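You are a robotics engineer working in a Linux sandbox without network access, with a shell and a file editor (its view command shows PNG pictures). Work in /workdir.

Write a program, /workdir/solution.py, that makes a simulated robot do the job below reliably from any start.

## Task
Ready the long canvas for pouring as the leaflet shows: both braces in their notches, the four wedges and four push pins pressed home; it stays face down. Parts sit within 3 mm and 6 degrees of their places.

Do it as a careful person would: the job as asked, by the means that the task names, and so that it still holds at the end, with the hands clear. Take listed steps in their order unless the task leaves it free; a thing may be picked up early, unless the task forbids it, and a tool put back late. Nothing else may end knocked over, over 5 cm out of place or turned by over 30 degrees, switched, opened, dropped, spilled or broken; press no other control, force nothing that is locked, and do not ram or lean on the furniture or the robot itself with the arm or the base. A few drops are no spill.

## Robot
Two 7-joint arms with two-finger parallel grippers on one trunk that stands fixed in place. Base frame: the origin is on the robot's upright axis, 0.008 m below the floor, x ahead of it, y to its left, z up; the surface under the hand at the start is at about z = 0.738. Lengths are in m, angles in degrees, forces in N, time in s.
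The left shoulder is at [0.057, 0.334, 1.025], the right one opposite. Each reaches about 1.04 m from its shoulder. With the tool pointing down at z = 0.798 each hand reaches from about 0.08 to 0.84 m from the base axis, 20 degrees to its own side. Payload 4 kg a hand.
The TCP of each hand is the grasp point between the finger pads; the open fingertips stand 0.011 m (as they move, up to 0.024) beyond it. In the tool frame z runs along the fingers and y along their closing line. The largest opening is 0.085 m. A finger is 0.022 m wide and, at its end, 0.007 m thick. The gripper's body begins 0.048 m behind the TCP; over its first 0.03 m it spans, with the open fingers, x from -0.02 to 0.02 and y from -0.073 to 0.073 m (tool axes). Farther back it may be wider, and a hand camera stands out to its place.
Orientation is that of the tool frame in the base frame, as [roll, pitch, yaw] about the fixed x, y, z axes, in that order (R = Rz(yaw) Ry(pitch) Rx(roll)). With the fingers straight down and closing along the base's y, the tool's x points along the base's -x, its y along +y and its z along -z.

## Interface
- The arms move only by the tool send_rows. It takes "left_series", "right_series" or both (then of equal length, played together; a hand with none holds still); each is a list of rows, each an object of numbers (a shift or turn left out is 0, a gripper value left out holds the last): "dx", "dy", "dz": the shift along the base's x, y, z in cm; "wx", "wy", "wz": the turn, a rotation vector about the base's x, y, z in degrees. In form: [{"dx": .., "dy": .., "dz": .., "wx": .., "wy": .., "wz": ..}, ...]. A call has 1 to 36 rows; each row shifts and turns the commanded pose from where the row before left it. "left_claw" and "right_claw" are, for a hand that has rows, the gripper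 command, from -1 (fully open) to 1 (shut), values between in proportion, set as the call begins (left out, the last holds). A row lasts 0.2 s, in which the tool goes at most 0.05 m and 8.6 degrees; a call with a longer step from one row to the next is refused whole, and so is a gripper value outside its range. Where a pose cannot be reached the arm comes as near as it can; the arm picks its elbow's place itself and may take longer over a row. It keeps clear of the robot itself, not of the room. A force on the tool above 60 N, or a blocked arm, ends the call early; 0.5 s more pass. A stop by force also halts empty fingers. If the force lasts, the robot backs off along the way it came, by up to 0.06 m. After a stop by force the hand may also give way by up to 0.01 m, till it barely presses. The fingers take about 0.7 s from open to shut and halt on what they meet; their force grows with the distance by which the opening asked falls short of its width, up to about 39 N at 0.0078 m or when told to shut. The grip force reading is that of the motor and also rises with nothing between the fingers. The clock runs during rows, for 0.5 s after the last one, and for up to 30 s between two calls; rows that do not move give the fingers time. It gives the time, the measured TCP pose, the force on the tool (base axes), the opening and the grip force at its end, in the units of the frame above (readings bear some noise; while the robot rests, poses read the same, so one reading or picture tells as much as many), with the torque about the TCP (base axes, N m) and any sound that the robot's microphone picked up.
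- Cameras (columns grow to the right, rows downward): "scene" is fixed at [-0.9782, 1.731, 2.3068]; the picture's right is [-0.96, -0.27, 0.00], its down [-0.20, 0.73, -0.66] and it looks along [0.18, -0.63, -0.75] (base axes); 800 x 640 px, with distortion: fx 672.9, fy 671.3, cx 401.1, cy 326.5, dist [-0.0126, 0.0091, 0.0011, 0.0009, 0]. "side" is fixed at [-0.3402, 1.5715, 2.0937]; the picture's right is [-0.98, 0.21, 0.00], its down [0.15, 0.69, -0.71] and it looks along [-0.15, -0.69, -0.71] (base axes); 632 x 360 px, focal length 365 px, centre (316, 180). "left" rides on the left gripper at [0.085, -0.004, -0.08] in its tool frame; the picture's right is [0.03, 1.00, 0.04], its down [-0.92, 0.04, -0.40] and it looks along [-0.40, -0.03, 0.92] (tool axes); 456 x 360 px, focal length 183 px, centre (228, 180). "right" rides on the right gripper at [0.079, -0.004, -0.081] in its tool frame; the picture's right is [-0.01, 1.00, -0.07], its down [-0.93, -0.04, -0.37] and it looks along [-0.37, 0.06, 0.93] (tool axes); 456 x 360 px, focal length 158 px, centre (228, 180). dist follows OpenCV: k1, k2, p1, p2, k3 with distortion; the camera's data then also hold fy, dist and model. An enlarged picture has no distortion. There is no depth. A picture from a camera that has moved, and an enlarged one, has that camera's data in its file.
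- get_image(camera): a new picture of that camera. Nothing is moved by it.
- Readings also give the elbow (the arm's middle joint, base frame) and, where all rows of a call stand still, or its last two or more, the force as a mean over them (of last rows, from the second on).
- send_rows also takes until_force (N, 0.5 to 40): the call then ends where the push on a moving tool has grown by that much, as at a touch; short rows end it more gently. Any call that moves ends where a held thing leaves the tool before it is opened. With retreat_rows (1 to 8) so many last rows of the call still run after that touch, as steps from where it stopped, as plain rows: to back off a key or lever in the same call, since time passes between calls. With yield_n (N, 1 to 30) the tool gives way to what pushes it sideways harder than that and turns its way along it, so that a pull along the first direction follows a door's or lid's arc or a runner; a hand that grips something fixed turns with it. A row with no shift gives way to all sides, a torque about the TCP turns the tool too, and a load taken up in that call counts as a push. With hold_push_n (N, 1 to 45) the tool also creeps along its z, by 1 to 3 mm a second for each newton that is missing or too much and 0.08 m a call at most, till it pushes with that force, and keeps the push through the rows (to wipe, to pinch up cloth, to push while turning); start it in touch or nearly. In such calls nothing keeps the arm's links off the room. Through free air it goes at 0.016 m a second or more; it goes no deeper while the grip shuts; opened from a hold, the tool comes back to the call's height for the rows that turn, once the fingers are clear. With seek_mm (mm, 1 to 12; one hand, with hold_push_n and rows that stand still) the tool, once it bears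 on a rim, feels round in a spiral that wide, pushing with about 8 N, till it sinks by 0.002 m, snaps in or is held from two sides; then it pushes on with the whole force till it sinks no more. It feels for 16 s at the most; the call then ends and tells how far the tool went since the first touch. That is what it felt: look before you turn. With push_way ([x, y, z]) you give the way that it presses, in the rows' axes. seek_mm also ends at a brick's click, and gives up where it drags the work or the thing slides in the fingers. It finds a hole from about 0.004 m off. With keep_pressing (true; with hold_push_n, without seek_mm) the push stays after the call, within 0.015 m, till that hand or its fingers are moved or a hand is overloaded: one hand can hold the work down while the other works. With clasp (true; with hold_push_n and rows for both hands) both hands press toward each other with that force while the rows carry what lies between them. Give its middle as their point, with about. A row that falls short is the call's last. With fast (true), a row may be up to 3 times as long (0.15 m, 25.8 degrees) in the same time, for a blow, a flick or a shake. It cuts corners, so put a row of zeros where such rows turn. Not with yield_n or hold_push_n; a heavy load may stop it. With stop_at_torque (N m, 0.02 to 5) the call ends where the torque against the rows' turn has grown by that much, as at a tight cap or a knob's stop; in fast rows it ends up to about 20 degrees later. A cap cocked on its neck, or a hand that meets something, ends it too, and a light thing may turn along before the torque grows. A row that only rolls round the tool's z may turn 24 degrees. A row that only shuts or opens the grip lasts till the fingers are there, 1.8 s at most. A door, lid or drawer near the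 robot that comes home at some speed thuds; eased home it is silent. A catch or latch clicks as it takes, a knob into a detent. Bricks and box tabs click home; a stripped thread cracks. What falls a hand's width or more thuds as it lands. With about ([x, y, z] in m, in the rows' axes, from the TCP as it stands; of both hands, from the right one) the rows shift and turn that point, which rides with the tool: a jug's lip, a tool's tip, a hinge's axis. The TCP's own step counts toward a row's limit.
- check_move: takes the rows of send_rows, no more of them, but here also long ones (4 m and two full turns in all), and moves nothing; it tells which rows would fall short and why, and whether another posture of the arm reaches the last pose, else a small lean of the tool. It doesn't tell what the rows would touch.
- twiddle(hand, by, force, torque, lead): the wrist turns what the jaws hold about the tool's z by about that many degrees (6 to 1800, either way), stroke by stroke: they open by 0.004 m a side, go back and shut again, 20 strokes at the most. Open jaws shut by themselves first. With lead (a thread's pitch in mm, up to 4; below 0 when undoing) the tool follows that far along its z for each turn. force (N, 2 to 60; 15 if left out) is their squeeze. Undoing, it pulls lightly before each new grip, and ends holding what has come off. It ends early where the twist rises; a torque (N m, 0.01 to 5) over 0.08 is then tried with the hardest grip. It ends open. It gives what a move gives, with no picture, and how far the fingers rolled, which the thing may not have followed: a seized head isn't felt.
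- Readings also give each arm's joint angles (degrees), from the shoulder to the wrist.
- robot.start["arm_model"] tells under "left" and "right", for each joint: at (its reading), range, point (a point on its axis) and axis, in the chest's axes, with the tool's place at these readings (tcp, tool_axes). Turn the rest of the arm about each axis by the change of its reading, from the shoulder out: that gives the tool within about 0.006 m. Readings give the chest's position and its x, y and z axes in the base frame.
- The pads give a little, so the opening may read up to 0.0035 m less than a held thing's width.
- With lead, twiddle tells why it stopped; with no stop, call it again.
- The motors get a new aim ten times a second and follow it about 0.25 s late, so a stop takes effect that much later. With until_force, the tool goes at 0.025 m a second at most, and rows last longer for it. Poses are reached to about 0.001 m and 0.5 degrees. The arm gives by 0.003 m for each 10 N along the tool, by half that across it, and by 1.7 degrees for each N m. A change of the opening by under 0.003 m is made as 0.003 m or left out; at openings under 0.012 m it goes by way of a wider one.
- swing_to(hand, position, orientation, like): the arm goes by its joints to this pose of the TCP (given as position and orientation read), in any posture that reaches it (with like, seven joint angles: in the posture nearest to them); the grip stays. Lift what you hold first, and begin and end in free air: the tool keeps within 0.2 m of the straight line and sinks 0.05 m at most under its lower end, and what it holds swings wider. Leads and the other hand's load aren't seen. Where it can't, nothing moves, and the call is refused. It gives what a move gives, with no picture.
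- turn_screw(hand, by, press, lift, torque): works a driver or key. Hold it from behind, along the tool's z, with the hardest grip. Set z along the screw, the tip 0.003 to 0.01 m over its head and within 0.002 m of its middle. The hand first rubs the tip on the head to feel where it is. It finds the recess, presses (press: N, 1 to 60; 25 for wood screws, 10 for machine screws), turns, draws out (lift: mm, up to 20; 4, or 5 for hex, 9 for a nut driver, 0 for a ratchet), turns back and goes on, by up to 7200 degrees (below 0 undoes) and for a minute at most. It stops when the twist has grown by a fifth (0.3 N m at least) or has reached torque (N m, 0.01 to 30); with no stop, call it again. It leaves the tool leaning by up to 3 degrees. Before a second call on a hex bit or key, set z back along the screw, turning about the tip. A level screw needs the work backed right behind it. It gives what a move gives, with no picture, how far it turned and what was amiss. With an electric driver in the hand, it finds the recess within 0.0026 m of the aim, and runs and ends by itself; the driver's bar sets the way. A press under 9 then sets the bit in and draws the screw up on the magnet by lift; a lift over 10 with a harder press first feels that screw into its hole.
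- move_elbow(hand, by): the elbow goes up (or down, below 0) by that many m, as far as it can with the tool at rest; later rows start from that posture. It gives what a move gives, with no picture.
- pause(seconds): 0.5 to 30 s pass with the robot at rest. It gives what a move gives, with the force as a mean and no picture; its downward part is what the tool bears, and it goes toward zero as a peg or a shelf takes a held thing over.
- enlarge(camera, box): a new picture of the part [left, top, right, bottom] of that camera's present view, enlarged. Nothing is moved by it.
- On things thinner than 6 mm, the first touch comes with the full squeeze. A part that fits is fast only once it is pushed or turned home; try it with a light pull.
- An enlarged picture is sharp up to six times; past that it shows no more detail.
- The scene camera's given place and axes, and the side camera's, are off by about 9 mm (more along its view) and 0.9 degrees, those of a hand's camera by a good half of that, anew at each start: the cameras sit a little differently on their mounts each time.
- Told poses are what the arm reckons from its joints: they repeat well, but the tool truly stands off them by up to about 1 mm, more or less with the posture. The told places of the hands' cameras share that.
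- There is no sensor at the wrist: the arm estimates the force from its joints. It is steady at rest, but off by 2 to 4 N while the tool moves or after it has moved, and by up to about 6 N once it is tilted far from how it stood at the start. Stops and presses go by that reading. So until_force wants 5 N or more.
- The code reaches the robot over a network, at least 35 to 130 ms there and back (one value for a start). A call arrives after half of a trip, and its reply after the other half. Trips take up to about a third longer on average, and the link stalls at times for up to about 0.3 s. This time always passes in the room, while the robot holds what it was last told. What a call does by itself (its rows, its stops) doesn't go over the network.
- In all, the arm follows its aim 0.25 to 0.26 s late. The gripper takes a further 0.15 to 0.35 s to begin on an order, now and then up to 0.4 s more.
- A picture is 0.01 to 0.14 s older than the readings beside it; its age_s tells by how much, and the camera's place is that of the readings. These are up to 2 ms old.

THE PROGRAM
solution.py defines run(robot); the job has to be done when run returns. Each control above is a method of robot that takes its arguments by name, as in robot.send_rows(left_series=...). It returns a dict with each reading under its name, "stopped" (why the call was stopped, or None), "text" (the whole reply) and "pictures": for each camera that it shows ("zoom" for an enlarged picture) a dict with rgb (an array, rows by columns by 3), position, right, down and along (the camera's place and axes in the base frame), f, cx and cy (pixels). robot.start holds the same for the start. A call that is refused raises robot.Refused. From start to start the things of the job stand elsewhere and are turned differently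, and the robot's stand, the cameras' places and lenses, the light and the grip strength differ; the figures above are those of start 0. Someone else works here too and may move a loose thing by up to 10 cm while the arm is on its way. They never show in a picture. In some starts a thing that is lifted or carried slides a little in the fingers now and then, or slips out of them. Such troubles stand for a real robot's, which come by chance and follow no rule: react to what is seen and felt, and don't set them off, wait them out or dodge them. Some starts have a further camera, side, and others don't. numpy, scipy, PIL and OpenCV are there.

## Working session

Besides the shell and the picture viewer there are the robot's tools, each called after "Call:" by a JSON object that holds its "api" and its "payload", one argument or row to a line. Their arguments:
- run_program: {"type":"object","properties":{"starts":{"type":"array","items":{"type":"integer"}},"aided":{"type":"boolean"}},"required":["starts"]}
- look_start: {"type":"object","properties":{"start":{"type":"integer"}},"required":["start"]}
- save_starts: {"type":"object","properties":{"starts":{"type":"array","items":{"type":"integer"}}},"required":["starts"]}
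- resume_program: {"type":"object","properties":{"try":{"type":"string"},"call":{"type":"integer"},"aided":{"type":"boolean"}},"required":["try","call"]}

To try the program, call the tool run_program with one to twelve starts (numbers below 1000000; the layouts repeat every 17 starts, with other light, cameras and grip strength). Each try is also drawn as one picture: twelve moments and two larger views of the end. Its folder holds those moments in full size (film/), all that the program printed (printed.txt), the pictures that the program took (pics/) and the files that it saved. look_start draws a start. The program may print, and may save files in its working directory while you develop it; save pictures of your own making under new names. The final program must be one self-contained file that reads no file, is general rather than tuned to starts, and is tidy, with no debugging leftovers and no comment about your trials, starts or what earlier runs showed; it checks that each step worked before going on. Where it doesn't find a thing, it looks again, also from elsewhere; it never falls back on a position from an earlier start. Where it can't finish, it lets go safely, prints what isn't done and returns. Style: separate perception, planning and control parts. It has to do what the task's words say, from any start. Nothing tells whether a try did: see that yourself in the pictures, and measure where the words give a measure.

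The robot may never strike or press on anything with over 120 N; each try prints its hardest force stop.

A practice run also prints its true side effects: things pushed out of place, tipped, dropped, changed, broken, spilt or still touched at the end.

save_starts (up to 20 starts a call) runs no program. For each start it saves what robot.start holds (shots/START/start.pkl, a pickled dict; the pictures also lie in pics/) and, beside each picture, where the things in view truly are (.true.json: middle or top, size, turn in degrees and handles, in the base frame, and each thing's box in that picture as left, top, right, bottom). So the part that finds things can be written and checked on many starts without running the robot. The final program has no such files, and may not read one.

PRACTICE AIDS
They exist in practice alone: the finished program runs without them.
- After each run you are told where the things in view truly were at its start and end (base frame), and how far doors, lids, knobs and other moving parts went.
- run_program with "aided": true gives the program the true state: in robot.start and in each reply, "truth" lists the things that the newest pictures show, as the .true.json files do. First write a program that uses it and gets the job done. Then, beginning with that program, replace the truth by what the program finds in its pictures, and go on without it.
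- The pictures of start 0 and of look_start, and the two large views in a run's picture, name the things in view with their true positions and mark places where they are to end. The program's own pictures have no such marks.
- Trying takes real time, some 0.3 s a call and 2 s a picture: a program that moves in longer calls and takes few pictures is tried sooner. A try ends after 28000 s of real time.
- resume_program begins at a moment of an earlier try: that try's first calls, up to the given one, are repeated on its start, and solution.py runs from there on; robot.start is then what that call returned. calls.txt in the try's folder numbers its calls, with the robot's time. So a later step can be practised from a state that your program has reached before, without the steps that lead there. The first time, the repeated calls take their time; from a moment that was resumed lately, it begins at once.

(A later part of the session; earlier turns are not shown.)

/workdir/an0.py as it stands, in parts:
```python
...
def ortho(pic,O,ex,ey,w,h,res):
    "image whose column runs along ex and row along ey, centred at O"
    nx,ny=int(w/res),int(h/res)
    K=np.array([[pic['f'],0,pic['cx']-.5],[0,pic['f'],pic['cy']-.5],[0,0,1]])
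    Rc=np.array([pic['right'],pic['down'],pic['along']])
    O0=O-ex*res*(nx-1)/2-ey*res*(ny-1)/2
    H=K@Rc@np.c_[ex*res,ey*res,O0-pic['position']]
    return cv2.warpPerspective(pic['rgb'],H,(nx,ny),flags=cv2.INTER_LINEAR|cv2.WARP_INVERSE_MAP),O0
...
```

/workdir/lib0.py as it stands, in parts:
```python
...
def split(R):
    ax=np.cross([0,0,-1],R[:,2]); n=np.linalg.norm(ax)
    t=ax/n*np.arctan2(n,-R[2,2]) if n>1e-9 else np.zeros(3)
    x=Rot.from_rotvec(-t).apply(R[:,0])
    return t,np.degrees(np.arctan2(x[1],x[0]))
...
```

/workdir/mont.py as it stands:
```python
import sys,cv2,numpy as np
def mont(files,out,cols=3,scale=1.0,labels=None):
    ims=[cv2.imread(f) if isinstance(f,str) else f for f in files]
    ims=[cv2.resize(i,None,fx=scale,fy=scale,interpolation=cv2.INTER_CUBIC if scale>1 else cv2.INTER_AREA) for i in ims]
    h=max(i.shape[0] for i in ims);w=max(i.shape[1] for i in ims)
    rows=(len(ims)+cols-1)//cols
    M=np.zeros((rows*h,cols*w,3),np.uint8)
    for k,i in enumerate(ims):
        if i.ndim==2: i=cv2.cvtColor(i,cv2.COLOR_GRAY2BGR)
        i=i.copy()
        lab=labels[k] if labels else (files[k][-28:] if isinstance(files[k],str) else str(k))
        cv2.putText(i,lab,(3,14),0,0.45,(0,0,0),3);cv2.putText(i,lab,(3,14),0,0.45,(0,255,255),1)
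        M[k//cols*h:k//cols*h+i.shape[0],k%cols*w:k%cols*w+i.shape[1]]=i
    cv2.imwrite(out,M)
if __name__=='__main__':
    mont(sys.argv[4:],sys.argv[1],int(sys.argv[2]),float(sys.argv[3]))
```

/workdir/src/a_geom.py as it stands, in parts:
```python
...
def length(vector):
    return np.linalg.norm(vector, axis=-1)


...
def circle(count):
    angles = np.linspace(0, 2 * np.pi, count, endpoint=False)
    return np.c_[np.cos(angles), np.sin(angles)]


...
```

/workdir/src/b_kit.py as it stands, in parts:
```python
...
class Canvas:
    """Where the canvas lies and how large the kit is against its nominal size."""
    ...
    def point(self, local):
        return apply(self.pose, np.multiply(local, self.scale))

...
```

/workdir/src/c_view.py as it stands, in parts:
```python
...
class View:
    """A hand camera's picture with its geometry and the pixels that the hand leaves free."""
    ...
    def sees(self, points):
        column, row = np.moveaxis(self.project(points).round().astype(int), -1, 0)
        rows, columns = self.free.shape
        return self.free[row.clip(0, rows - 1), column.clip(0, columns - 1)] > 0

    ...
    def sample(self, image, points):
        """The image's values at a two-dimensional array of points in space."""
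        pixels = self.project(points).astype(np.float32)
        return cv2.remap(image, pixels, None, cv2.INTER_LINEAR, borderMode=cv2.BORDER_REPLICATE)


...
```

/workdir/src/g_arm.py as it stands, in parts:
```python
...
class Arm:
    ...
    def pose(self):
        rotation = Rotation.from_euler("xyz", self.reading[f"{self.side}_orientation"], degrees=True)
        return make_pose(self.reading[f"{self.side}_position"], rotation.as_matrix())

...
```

Call:
{"api": "run_program", "payload": {
  "starts": [1,4,5,6,8,10,12,13,14,15,17,21],
  "aided": true
}}

```text
start 1: the program ran to its end; ended at 64 s after 55 calls; force stops 0; side effects: none; picture: runs/009_start1/film.png
truly, at the start (base frame, m): canvas brace middle [0.517, 0.109, 0.745], turned 53.0 degrees; canvas brace middle [0.43, -0.604, 0.742], turned 110.0 degrees; canvas wedge middle [0.488, 0.199, 0.758], turned 78.0 degrees; giant push pin middle [0.341, -0.491, 0.759], turned -102.0 degrees; canvas wedge middle [0.541, 0.188, 0.758], turned 76.0 degrees; canvas wedge middle [0.595, 0.177, 0.758], turned 78.0 degrees; canvas wedge middle [0.648, 0.165, 0.758], turned 78.0 degrees; giant push pin middle [0.501, -0.526, 0.759], turned -102.0 degrees; long blank canvas middle [0.502, -0.165, 0.752], turned -102.0 degrees; canvas work board middle [0.482, -0.161, 0.738], turned -102.0 degrees; canvas leaflet middle [0.765, -0.212, 0.859], turned -101.0 degrees
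truly, at the end (base frame, m): canvas brace middle [0.517, 0.109, 0.745], turned 53.0 degrees; canvas brace middle [0.43, -0.604, 0.742], turned 110.0 degrees; canvas wedge middle [0.488, 0.199, 0.758], turned 78.0 degrees; canvas wedge middle [0.541, 0.188, 0.758], turned 76.0 degrees; giant push pin middle [0.394, -0.503, 0.759], turned -102.0 degrees; canvas wedge middle [0.595, 0.177, 0.758], turned 78.0 degrees; giant push pin middle [0.448, -0.514, 0.759], turned -102.0 degrees; canvas wedge middle [0.648, 0.165, 0.758], turned 78.0 degrees; giant push pin middle [0.501, -0.526, 0.759], turned -102.0 degrees; long blank canvas middle [0.502, -0.165, 0.752], turned -102.0 degrees; canvas work board middle [0.482, -0.161, 0.738], turned -102.0 degrees
canvas [ 0.5025 -0.1651  0.7685] -11.93 1.0066 12 0.24 [([0.502, -0.165, 0.752], 0.767, 0.404)]
cpu 3.1600248890000002

start 4: the program ran to its end; ended at 64 s after 56 calls; force stops 0; side effects: none; picture: runs/009_start4/film.png
truly, at the start (base frame, m): canvas brace middle [0.736, 0.019, 0.744], turned -27.0 degrees; canvas brace middle [0.607, -0.727, 0.744], turned -179.0 degrees; canvas wedge middle [0.509, 0.012, 0.755], turned 82.0 degrees; giant push pin middle [0.417, -0.645, 0.757], turned -98.0 degrees; canvas wedge middle [0.56, 0.005, 0.755], turned 82.0 degrees; giant push pin middle [0.468, -0.652, 0.757], turned 10.0 degrees; canvas wedge middle [0.611, -0.002, 0.755], turned 82.0 degrees; giant push pin middle [0.519, -0.659, 0.757], turned -98.0 degrees; canvas wedge middle [0.662, -0.01, 0.755], turned 82.0 degrees; giant push pin middle [0.57, -0.666, 0.757], turned 135.0 degrees; long blank canvas middle [0.546, -0.328, 0.75], turned -98.0 degrees; canvas work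 board middle [0.528, -0.326, 0.736], turned -98.0 degrees; canvas leaflet middle [0.828, -0.341, 0.851], turned -102.0 degrees
truly, at the end (base frame, m): canvas brace middle [0.736, 0.019, 0.744], turned -27.0 degrees; canvas brace middle [0.607, -0.727, 0.744], turned -179.0 degrees; canvas wedge middle [0.509, 0.012, 0.755], turned 82.0 degrees; giant push pin middle [0.417, -0.645, 0.757], turned -98.0 degrees; canvas wedge middle [0.56, 0.005, 0.755], turned 82.0 degrees; giant push pin middle [0.468, -0.652, 0.757], turned 10.0 degrees; canvas wedge middle [0.611, -0.002, 0.755], turned 82.0 degrees; giant push pin middle [0.519, -0.659, 0.757], turned -98.0 degrees; canvas wedge middle [0.662, -0.01, 0.755], turned 82.0 degrees; giant push pin middle [0.57, -0.666, 0.757], turned 135.0 degrees; long blank canvas middle [0.546, -0.328, 0.75], turned -98.0 degrees; canvas leaflet middle [0.828, -0.341, 0.851], turned -102.0 degrees; canvas work board middle [0.528, -0.326, 0.736], turned -98.0 degrees
noring 2
canvas [ 0.5461 -0.3281  0.764 ] -8.05 0.9472 12 0.17 [([0.546, -0.328, 0.75], 0.764, 0.379)]
cpu 3.272582248

start 5: the program ran to its end; ended at 63 s after 55 calls; force stops 0; side effects: none; picture: runs/009_start5/film.png
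truly, at the start (base frame, m): canvas brace middle [0.712, 0.072, 0.751], turned 83.0 degrees; canvas brace middle [0.31, -0.529, 0.752], turned -96.0 degrees; canvas wedge middle [0.501, 0.186, 0.763], turned 77.0 degrees; giant push pin middle [0.354, -0.472, 0.765], turned 140.0 degrees; canvas wedge middle [0.552, 0.174, 0.763], turned 77.0 degrees; giant push pin middle [0.405, -0.484, 0.765], turned -175.0 degrees; canvas wedge middle [0.603, 0.163, 0.763], turned 77.0 degrees; giant push pin middle [0.456, -0.495, 0.765], turned -103.0 degrees; canvas wedge middle [0.654, 0.151, 0.763], turned 77.0 degrees; giant push pin middle [0.507, -0.507, 0.765], turned 83.0 degrees; long blank canvas middle [0.511, -0.162, 0.758], turned -103.0 degrees; canvas work board middle [0.492, -0.158, 0.744], turned -103.0 degrees; canvas leaflet middle [0.793, -0.221, 0.866], turned -101.0 degrees
truly, at the end (base frame, m): canvas brace middle [0.712, 0.072, 0.751], turned 83.0 degrees; canvas brace middle [0.31, -0.529, 0.752], turned -96.0 degrees; canvas wedge middle [0.501, 0.186, 0.763], turned 77.0 degrees; giant push pin middle [0.354, -0.472, 0.765], turned 140.0 degrees; canvas wedge middle [0.552, 0.174, 0.763], turned 77.0 degrees; giant push pin middle [0.405, -0.484, 0.765], turned -175.0 degrees; canvas wedge middle [0.603, 0.163, 0.763], turned 77.0 degrees; giant push pin middle [0.456, -0.495, 0.765], turned -103.0 degrees; canvas wedge middle [0.654, 0.151, 0.763], turned 77.0 degrees; giant push pin middle [0.507, -0.507, 0.765], turned 83.0 degrees; long blank canvas middle [0.511, -0.162, 0.758], turned -103.0 degrees; canvas work board middle [0.492, -0.158, 0.744], turned -103.0 degrees
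canvas [ 0.5102 -0.1625  0.7723] -12.81 0.963 12 0.2 [([0.511, -0.162, 0.758], 0.773, 0.386)]
cpu 3.1517086759999997

start 6: the program ran to its end; ended at 61 s after 56 calls; force stops 0; side effects: none; picture: runs/009_start6/film.png
truly, at the start (base frame, m): canvas brace middle [0.613, 0.038, 0.763], turned 76.0 degrees; canvas brace middle [0.661, -0.535, 0.759], turned 35.0 degrees; canvas wedge middle [0.48, 0.143, 0.775], turned 83.0 degrees; giant push pin middle [0.395, -0.562, 0.777], turned 170.0 degrees; canvas wedge middle [0.534, 0.136, 0.775], turned 83.0 degrees; giant push pin middle [0.449, -0.568, 0.777], turned -57.0 degrees; canvas wedge middle [0.589, 0.13, 0.775], turned 83.0 degrees; giant push pin middle [0.504, -0.575, 0.777], turned 75.0 degrees; canvas wedge middle [0.643, 0.123, 0.775], turned 85.0 degrees; giant push pin middle [0.559, -0.582, 0.777], turned -132.0 degrees; long blank canvas middle [0.527, -0.22, 0.77], turned -97.0 degrees; canvas work board middle [0.507, -0.218, 0.755], turned -97.0 degrees; canvas leaflet middle [0.8, -0.24, 0.869], turned -97.0 degrees; parcel work board middle [0.586, -0.227, 0.627], turned -97.0 degrees
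truly, at the end (base frame, m): canvas brace middle [0.613, 0.038, 0.763], turned 76.0 degrees; canvas brace middle [0.661, -0.535, 0.759], turned 35.0 degrees; canvas wedge middle [0.48, 0.143, 0.775], turned 83.0 degrees; giant push pin middle [0.395, -0.562, 0.777], turned 170.0 degrees; canvas wedge middle [0.534, 0.136, 0.775], turned 83.0 degrees; giant push pin middle [0.449, -0.568, 0.777], turned -57.0 degrees; canvas wedge middle [0.589, 0.13, 0.775], turned 83.0 degrees; giant push pin middle [0.504, -0.575, 0.777], turned 75.0 degrees; canvas wedge middle [0.643, 0.123, 0.775], turned 85.0 degrees; giant push pin middle [0.559, -0.582, 0.777], turned -132.0 degrees; long blank canvas middle [0.527, -0.22, 0.77], turned -97.0 degrees; canvas work board middle [0.507, -0.218, 0.755], turned -97.0 degrees; parcel work board middle [0.586, -0.227, 0.627], turned -97.0 degrees
canvas [ 0.5264 -0.2196  0.7845] -6.77 1.0141 13 0.23 [([0.527, -0.22, 0.77], 0.785, 0.406)]
cpu 2.8697062509999998

start 8: the program ran to its end; ended at 61 s after 56 calls; force stops 0; side effects: none; picture: runs/009_start8/film.png
truly, at the start (base frame, m): canvas brace middle [0.344, 0.098, 0.751], turned 8.0 degrees; canvas brace middle [0.597, -0.59, 0.751], turned 13.0 degrees; canvas wedge middle [0.43, 0.052, 0.763], turned 87.0 degrees; giant push pin middle [0.393, -0.617, 0.765], turned -93.0 degrees; canvas wedge middle [0.482, 0.05, 0.763], turned 87.0 degrees; giant push pin middle [0.444, -0.619, 0.765], turned -93.0 degrees; canvas wedge middle [0.533, 0.047, 0.763], turned 87.0 degrees; giant push pin middle [0.496, -0.622, 0.765], turned -93.0 degrees; canvas wedge middle [0.585, 0.044, 0.763], turned 87.0 degrees; giant push pin middle [0.548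, -0.625, 0.765], turned -93.0 degrees; long blank canvas middle [0.496, -0.287, 0.758], turned -93.0 degrees; canvas work board middle [0.477, -0.286, 0.744], turned -93.0 degrees
truly, at the end (base frame, m): canvas brace middle [0.344, 0.098, 0.751], turned 8.0 degrees; canvas brace middle [0.597, -0.59, 0.751], turned 13.0 degrees; canvas wedge middle [0.43, 0.052, 0.763], turned 87.0 degrees; giant push pin middle [0.393, -0.617, 0.765], turned -93.0 degrees; canvas wedge middle [0.482, 0.05, 0.763], turned 87.0 degrees; giant push pin middle [0.444, -0.619, 0.765], turned -93.0 degrees; canvas wedge middle [0.533, 0.047, 0.763], turned 87.0 degrees; giant push pin middle [0.496, -0.622, 0.765], turned -93.0 degrees; canvas wedge middle [0.585, 0.044, 0.763], turned 87.0 degrees; giant push pin middle [0.548, -0.625, 0.765], turned -93.0 degrees; canvas work board middle [0.477, -0.286, 0.744], turned -93.0 degrees; long blank canvas middle [0.496, -0.287, 0.758], turned -93.0 degrees
canvas [ 0.4972 -0.2865  0.7714] -3.33 0.9575 13 0.35 [([0.496, -0.287, 0.758], 0.772, 0.383)]
cpu 3.050569068

start 10: the program ran to its end; ended at 62 s after 54 calls; force stops 0; side effects: none; picture: runs/009_start10/film.png
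truly, at the start (base frame, m): canvas brace middle [0.446, 0.196, 0.748], turned -116.0 degrees; canvas brace middle [0.571, -0.644, 0.752], turned -164.0 degrees; canvas wedge middle [0.466, 0.104, 0.764], turned 104.0 degrees; giant push pin middle [0.633, -0.571, 0.766], turned 27.0 degrees; canvas wedge middle [0.518, 0.116, 0.764], turned 104.0 degrees; giant push pin middle [0.685, -0.558, 0.766], turned -76.0 degrees; canvas wedge middle [0.57, 0.129, 0.764], turned 104.0 degrees; giant push pin middle [0.737, -0.545, 0.766], turned 175.0 degrees; canvas wedge middle [0.623, 0.142, 0.764], turned 104.0 degrees; giant push pin middle [0.79, -0.532, 0.766], turned -85.0 degrees; long blank canvas middle [0.635, -0.212, 0.759], turned -76.0 degrees; canvas work board middle [0.616, -0.217, 0.745], turned -76.0 degrees
truly, at the end (base frame, m): canvas brace middle [0.446, 0.196, 0.748], turned -116.0 degrees; canvas brace middle [0.571, -0.644, 0.752], turned -164.0 degrees; canvas wedge middle [0.466, 0.104, 0.764], turned 104.0 degrees; giant push pin middle [0.633, -0.571, 0.766], turned 27.0 degrees; canvas wedge middle [0.518, 0.116, 0.764], turned 104.0 degrees; giant push pin middle [0.685, -0.558, 0.766], turned -76.0 degrees; canvas wedge middle [0.57, 0.129, 0.764], turned 104.0 degrees; giant push pin middle [0.737, -0.545, 0.766], turned 175.0 degrees; canvas wedge middle [0.623, 0.142, 0.764], turned 104.0 degrees; giant push pin middle [0.79, -0.532, 0.766], turned -85.0 degrees; canvas work board middle [0.616, -0.217, 0.745], turned -76.0 degrees; long blank canvas middle [0.635, -0.212, 0.759], turned -76.0 degrees
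canvas [ 0.6352 -0.2126  0.7743] 13.82 0.9927 11 0.15 [([0.635, -0.212, 0.759], 0.774, 0.397)]
cpu 3.221626117

start 12: the program ran to its end; ended at 60 s after 56 calls; force stops 0; side effects: none; picture: runs/009_start12/film.png
truly, at the start (base frame, m): canvas brace middle [0.504, 0.001, 0.756], turned -105.0 degrees; canvas brace middle [0.39, -0.677, 0.741], turned -99.0 degrees; canvas wedge middle [0.421, 0.089, 0.768], turned 83.0 degrees; giant push pin middle [0.341, -0.581, 0.769], turned -97.0 degrees; canvas wedge middle [0.472, 0.083, 0.768], turned 83.0 degrees; giant push pin middle [0.393, -0.587, 0.769], turned 54.0 degrees; canvas wedge middle [0.524, 0.077, 0.768], turned 83.0 degrees; giant push pin middle [0.445, -0.593, 0.769], turned -97.0 degrees; canvas wedge middle [0.576, 0.07, 0.768], turned 85.0 degrees; giant push pin middle [0.496, -0.599, 0.769], turned -97.0 degrees; long blank canvas middle [0.466, -0.256, 0.763], turned -97.0 degrees; canvas work board middle [0.447, -0.254, 0.748], turned -97.0 degrees; canvas leaflet middle [0.735, -0.268, 0.862], turned -100.0 degrees
truly, at the end (base frame, m): canvas brace middle [0.504, 0.001, 0.756], turned -105.0 degrees; canvas brace middle [0.39, -0.677, 0.741], turned -99.0 degrees; canvas wedge middle [0.421, 0.089, 0.768], turned 83.0 degrees; canvas wedge middle [0.472, 0.083, 0.768], turned 83.0 degrees; canvas wedge middle [0.524, 0.077, 0.768], turned 83.0 degrees; canvas wedge middle [0.576, 0.07, 0.768], turned 85.0 degrees; long blank canvas middle [0.466, -0.256, 0.763], turned -97.0 degrees; canvas work board middle [0.447, -0.254, 0.748], turned -97.0 degrees
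noring 1
noring 2
canvas [ 0.4651 -0.2576  0.7775] -6.72 0.9624 11 0.32 [([0.466, -0.256, 0.763], 0.777, 0.386)]
cpu 3.2243831

start 13: the program ran to its end; ended at 61 s after 55 calls; force stops 0; side effects: none; picture: runs/009_start13/film.png
truly, at the start (base frame, m): canvas brace middle [0.404, -0.105, 0.762], turned -107.0 degrees; canvas brace middle [0.33, -0.848, 0.757], turned 129.0 degrees; canvas wedge middle [0.421, -0.042, 0.774], turned 74.0 degrees; giant push pin middle [0.244, -0.702, 0.775], turned -94.0 degrees; canvas wedge middle [0.474, -0.055, 0.774], turned 76.0 degrees; giant push pin middle [0.304, -0.736, 0.776], turned -104.0 degrees; canvas wedge middle [0.527, -0.068, 0.774], turned 76.0 degrees; giant push pin middle [0.357, -0.749, 0.776], turned -104.0 degrees; canvas wedge middle [0.58, -0.081, 0.774], turned 76.0 degrees; giant push pin middle [0.41, -0.763, 0.776], turned -104.0 degrees
truly, at the end (base frame, m): canvas brace middle [0.404, -0.105, 0.762], turned -107.0 degrees; canvas brace middle [0.33, -0.848, 0.757], turned 129.0 degrees; canvas wedge middle [0.421, -0.042, 0.774], turned 74.0 degrees; giant push pin middle [0.244, -0.702, 0.775], turned -94.0 degrees; canvas wedge middle [0.474, -0.055, 0.774], turned 76.0 degrees; giant push pin middle [0.304, -0.736, 0.776], turned -104.0 degrees; canvas wedge middle [0.527, -0.068, 0.774], turned 76.0 degrees; giant push pin middle [0.357, -0.749, 0.776], turned -104.0 degrees; canvas wedge middle [0.58, -0.081, 0.774], turned 76.0 degrees; long blank canvas middle [0.423, -0.404, 0.769], turned -104.0 degrees; canvas work board middle [0.403, -0.399, 0.754], turned -104.0 degrees
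canvas [ 0.4231 -0.4048  0.7819] -14.13 1.0033 12 0.31 [([0.423, -0.404, 0.769], 0.784, 0.402)]
cpu 2.992378498

start 14: the program ran to its end; ended at 61 s after 57 calls; force stops 0; side effects: none; picture: runs/009_start14/film.png
truly, at the start (base frame, m): canvas brace middle [0.341, -0.154, 0.754], turned -170.0 degrees; canvas brace middle [0.438, -0.602, 0.754], turned -101.0 degrees; canvas wedge middle [0.456, 0.057, 0.766], turned 82.0 degrees; giant push pin middle [0.35, -0.629, 0.768], turned -99.0 degrees; canvas wedge middle [0.509, 0.049, 0.766], turned 81.0 degrees; giant push pin middle [0.403, -0.637, 0.768], turned -40.0 degrees; canvas wedge middle [0.562, 0.041, 0.766], turned 81.0 degrees; giant push pin middle [0.456, -0.645, 0.768], turned 95.0 degrees; canvas wedge middle [0.615, 0.033, 0.766], turned 81.0 degrees; giant push pin middle [0.51, -0.653, 0.768], turned -33.0 degrees; long blank canvas middle [0.49, -0.299, 0.761], turned -99.0 degrees; canvas work board middle [0.471, -0.296, 0.747], turned -99.0 degrees; canvas leaflet middle [0.775, -0.322, 0.858], turned -105.0 degrees
truly, at the end (base frame, m): canvas brace middle [0.341, -0.154, 0.754], turned -170.0 degrees; canvas brace middle [0.438, -0.602, 0.754], turned -101.0 degrees; canvas wedge middle [0.456, 0.057, 0.766], turned 82.0 degrees; giant push pin middle [0.35, -0.629, 0.768], turned -99.0 degrees; canvas wedge middle [0.509, 0.049, 0.766], turned 81.0 degrees; giant push pin middle [0.403, -0.637, 0.768], turned -40.0 degrees; canvas wedge middle [0.562, 0.041, 0.766], turned 81.0 degrees; giant push pin middle [0.456, -0.645, 0.768], turned 95.0 degrees; canvas wedge middle [0.615, 0.033, 0.766], turned 81.0 degrees; giant push pin middle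 [0.51, -0.653, 0.768], turned -33.0 degrees; long blank canvas middle [0.49, -0.299, 0.761], turned -99.0 degrees; canvas work board middle [0.471, -0.296, 0.747], turned -99.0 degrees
noring 1
canvas [ 0.4894 -0.2989  0.7768] -8.89 0.991 13 0.23 [([0.49, -0.299, 0.761], 0.776, 0.397)]
cpu 3.127576871

start 15: the program ran to its end; ended at 62 s after 54 calls; force stops 0; side effects: none; picture: runs/009_start15/film.png
truly, at the start (base frame, m): canvas brace middle [0.52, 0.243, 0.759], turned -69.0 degrees; canvas brace middle [0.433, -0.067, 0.759], turned 175.0 degrees; canvas wedge middle [0.421, 0.267, 0.771], turned 104.0 degrees; giant push pin middle [0.593, -0.408, 0.773], turned -76.0 degrees; canvas wedge middle [0.473, 0.28, 0.771], turned 104.0 degrees; giant push pin middle [0.645, -0.395, 0.773], turned -41.0 degrees; canvas wedge middle [0.526, 0.294, 0.771], turned 104.0 degrees; giant push pin middle [0.698, -0.382, 0.773], turned -76.0 degrees; canvas wedge middle [0.578, 0.307, 0.771], turned -74.0 degrees; giant push pin middle [0.75, -0.369, 0.773], turned -76.0 degrees; long blank canvas middle [0.593, -0.049, 0.766], turned -76.0 degrees; canvas work board middle [0.574, -0.054, 0.751], turned -76.0 degrees
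truly, at the end (base frame, m): canvas brace middle [0.52, 0.243, 0.759], turned -69.0 degrees; canvas brace middle [0.433, -0.067, 0.759], turned 175.0 degrees; canvas wedge middle [0.421, 0.267, 0.771], turned 104.0 degrees; giant push pin middle [0.593, -0.408, 0.773], turned -76.0 degrees; canvas wedge middle [0.473, 0.28, 0.771], turned 104.0 degrees; giant push pin middle [0.645, -0.395, 0.773], turned -41.0 degrees; canvas wedge middle [0.526, 0.294, 0.771], turned 104.0 degrees; giant push pin middle [0.698, -0.382, 0.773], turned -76.0 degrees; canvas wedge middle [0.578, 0.307, 0.771], turned -74.0 degrees; giant push pin middle [0.75, -0.369, 0.773], turned -76.0 degrees; long blank canvas middle [0.593, -0.049, 0.766], turned -76.0 degrees; canvas work board middle [0.574, -0.054, 0.751], turned -76.0 degrees; canvas leaflet middle [0.849, 0.031, 0.872], turned -76.0 degrees
canvas [ 0.5914 -0.0489  0.7815] 14.31 0.9945 11 0.22 [([0.593, -0.049, 0.766], 0.781, 0.399)]
cpu 3.095844445

start 17: the program ran to its end; ended at 64 s after 53 calls; force stops 0; side effects: none; picture: runs/009_start17/film.png
truly, at the start (base frame, m): canvas brace middle [0.346, -0.165, 0.761], turned -177.0 degrees; canvas brace middle [0.608, -0.64, 0.745], turned -74.0 degrees; canvas wedge middle [0.376, 0.137, 0.773], turned 98.0 degrees; giant push pin middle [0.474, -0.557, 0.775], turned -82.0 degrees; canvas wedge middle [0.429, 0.144, 0.773], turned 98.0 degrees; giant push pin middle [0.527, -0.549, 0.775], turned -82.0 degrees; canvas wedge middle [0.483, 0.152, 0.773], turned -84.0 degrees; giant push pin middle [0.581, -0.541, 0.775], turned -82.0 degrees; canvas wedge middle [0.537, 0.16, 0.773], turned 100.0 degrees; giant push pin middle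 [0.635, -0.534, 0.775], turned 151.0 degrees; long blank canvas middle [0.513, -0.197, 0.768], turned -82.0 degrees; canvas work board middle [0.493, -0.2, 0.753], turned -82.0 degrees; canvas leaflet middle [0.784, -0.14, 0.865], turned -78.0 degrees
truly, at the end (base frame, m): canvas brace middle [0.346, -0.165, 0.761], turned -177.0 degrees; canvas brace middle [0.608, -0.64, 0.745], turned -74.0 degrees; canvas wedge middle [0.376, 0.137, 0.773], turned 98.0 degrees; giant push pin middle [0.474, -0.557, 0.775], turned -82.0 degrees; canvas wedge middle [0.429, 0.144, 0.773], turned 98.0 degrees; giant push pin middle [0.527, -0.549, 0.775], turned -82.0 degrees; canvas wedge middle [0.483, 0.152, 0.773], turned -84.0 degrees; giant push pin middle [0.581, -0.541, 0.775], turned -82.0 degrees; canvas wedge middle [0.537, 0.16, 0.773], turned 100.0 degrees; long blank canvas middle [0.513, -0.197, 0.768], turned -82.0 degrees; canvas work board middle [0.493, -0.2, 0.753], turned -82.0 degrees; parcel work board middle [0.572, -0.189, 0.626], turned -82.0 degrees; canvas leaflet middle [0.784, -0.14, 0.865], turned -78.0 degrees
canvas [ 0.513  -0.1975  0.7833] 8.1 0.999 10 0.18 [([0.513, -0.197, 0.768], 0.783, 0.4)]
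cpu 3.1511924270000002

start 21: the program ran to its end; ended at 61 s after 55 calls; force stops 0; side effects: none; picture: runs/009_start21/film.png
truly, at the start (base frame, m): canvas brace middle [0.736, 0.019, 0.744], turned -27.0 degrees; canvas brace middle [0.607, -0.727, 0.744], turned -179.0 degrees; canvas wedge middle [0.509, 0.012, 0.755], turned 82.0 degrees; giant push pin middle [0.417, -0.645, 0.757], turned -98.0 degrees; canvas wedge middle [0.56, 0.005, 0.755], turned 82.0 degrees; giant push pin middle [0.468, -0.652, 0.757], turned 10.0 degrees; canvas wedge middle [0.611, -0.002, 0.755], turned 82.0 degrees; giant push pin middle [0.519, -0.659, 0.757], turned -98.0 degrees; canvas wedge middle [0.662, -0.01, 0.755], turned 82.0 degrees; giant push pin middle [0.57, -0.666, 0.757], turned 135.0 degrees; long blank canvas middle [0.546, -0.328, 0.75], turned -98.0 degrees; canvas work board middle [0.528, -0.326, 0.736], turned -98.0 degrees; canvas leaflet middle [0.828, -0.341, 0.851], turned -102.0 degrees
truly, at the end (base frame, m): canvas brace middle [0.736, 0.019, 0.744], turned -27.0 degrees; canvas brace middle [0.607, -0.727, 0.744], turned -179.0 degrees; canvas wedge middle [0.509, 0.012, 0.755], turned 82.0 degrees; giant push pin middle [0.417, -0.645, 0.757], turned -98.0 degrees; canvas wedge middle [0.56, 0.005, 0.755], turned 82.0 degrees; giant push pin middle [0.468, -0.652, 0.757], turned 10.0 degrees; canvas wedge middle [0.611, -0.002, 0.755], turned 82.0 degrees; giant push pin middle [0.519, -0.659, 0.757], turned -98.0 degrees; canvas wedge middle [0.662, -0.01, 0.755], turned 82.0 degrees; giant push pin middle [0.57, -0.666, 0.757], turned 135.0 degrees; long blank canvas middle [0.546, -0.328, 0.75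], turned -98.0 degrees; canvas leaflet middle [0.828, -0.341, 0.851], turned -102.0 degrees; canvas work board middle [0.528, -0.326, 0.736], turned -98.0 degrees
canvas [ 0.547  -0.3294  0.7643] -8.09 0.9461 12 0.26 [([0.546, -0.328, 0.75], 0.764, 0.379)]
cpu 3.153226878
```

```bash
cd /workdir; cat > dev.py <<'E'
import pickle,glob,time,sys,os
exec(''.join(open(f).read() for f in sorted(glob.glob('/workdir/src/*.py'))))
from mont import mont
np.set_printoptions(precision=4,suppress=True,linewidth=170,legacy='1.25')
def mkview(d): v=View.__new__(View); v.__dict__.update(d); return v
def load(p):
    D=pickle.load(open(p,'rb'))
    for e in D['log']: e['view']=mkview(e['view'])
    D['canvas']=Canvas(*D['canvas']); D['name']=p.split('/')[-2][9:]
    return D
def all009(): return [load(p) for p in sorted(glob.glob('runs/009_*/data.pkl'),key=lambda p:int(p.split('/')[-2][9:]))]
def bgr(v,mask=False):
    im=v.rgb[...,::-1].copy()
    if mask: cv2.drawContours(im,cv2.findContours(v.free,cv2.RETR_LIST,cv2.CHAIN_APPROX_SIMPLE)[0],-1,(0,255,0),1)
    return im
E
python3 -c "
from dev import *
A=all009()
mont([bgr(e['view'],1) for D in A for e in D['log'] if e['tag']=='brace'],'v/a.png',6,.6,[D['name'] for D in A for e in D['log'] if e['tag']=='brace'])
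mont([bgr(e['view'],1) for e in A[1]['log'] if e['tag']=='tile'][::2]+[bgr(e['view'],1) for D in A for e in D['log'] if e['tag']=='noring'][:3]+[bgr(e['view']) for D in A[:8] for e in [x for x in D['log'] if x['tag']=='small'][1::6]],'v/b.png',6,.6)
"
```

```text
(no output)
```

View /workdir/v/a.png

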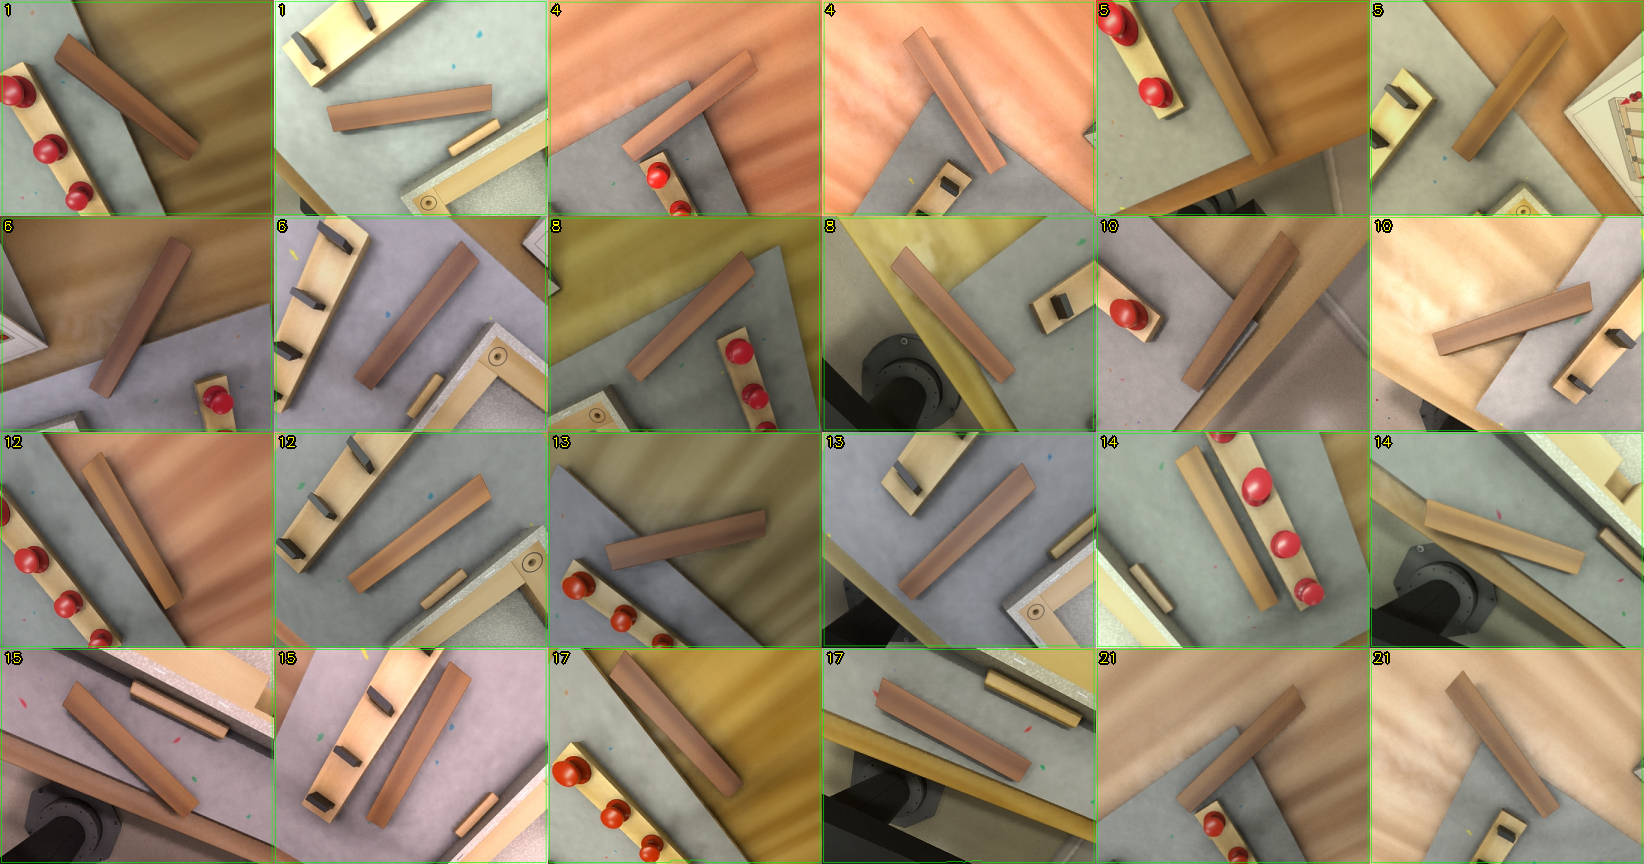

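View /workdir/v/b.png

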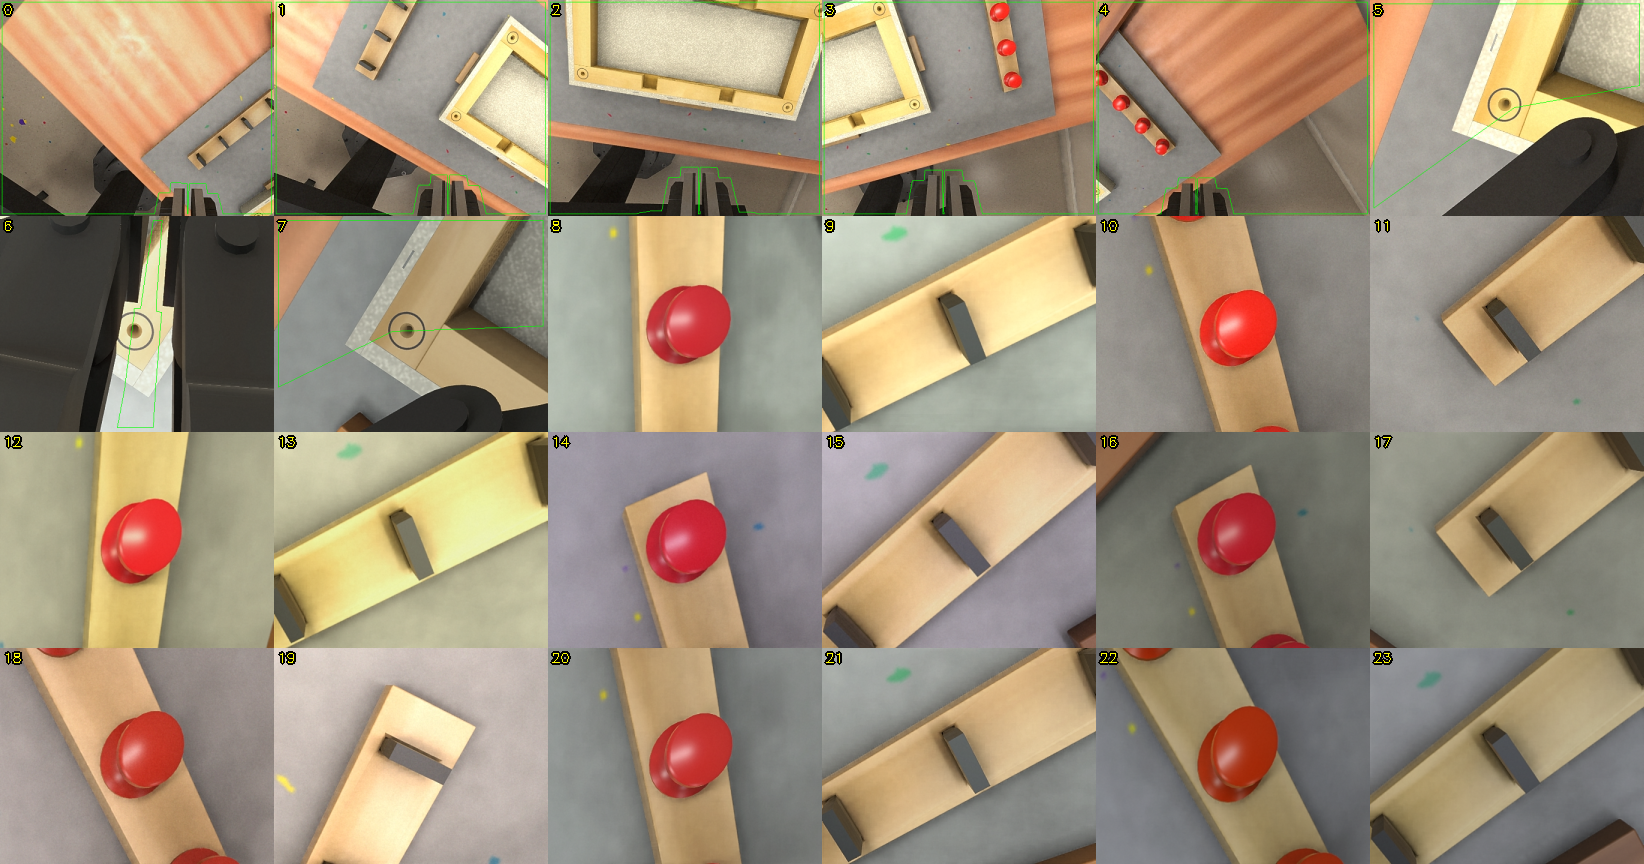

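```bash
cd /workdir; cat > an2.py <<'E'
import an0
from dev import *
L=pickle.load(open('runs/007_start0/log.pkl','rb'))
ims=[]
for i in (13,14,22,23):
    e=L[i]; G=np.array(e['state']['right_position'])
    im,_=an0.ortho(e['pic'],G+[0,0,-.028],X,-Z,.036,.05,.0001); im=(255*(im[...,::-1]/255.)**.6).astype(np.uint8).copy()
    for k in range(30,360,50):
        for j in range(0,500,50): cv2.circle(im,(k,j),1,(255,128,0),-1)
    ims.append(im)
D=all009()[10]; cv=D['canvas']; print(D['name'],cv.scale)
xs=np.arange(.16,-.2,-.000625);ys=np.arange(.45,-.45,-.000625)
G=cv.point(np.stack([*np.meshgrid(xs,ys,indexing='ij'),np.full((len(xs),len(ys)),-.0137)],-1))
out=np.zeros(G.shape,np.uint8);best=np.full(G.shape[:2],9.)
for e in D['log']:
    if e['tag']!='look':
        v=e['view']; d=length((G-v.pose[:3,3])[...,:2])/(v.pose[2,3]-.77)+9*~v.sees(G); m=d<best; best[m]=d[m]; out[m]=v.sample(v.rgb,G)[m]
out=out[...,::-1].copy()
for k in range(16,1440,32):
    for j in range(0,576,32): cv2.circle(out,(k,j),1,(0,0,255) if (k-720)%160==0 or (j-256)%160==0 else (255,128,0),-1)
cv2.imwrite('v/a.png',np.vstack([np.hstack([cv2.resize(i,(360,500)) for i in ims]),out[:,:1440]]))
E
python3 an2.py
```

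```text
17 0.9989642472558492
```

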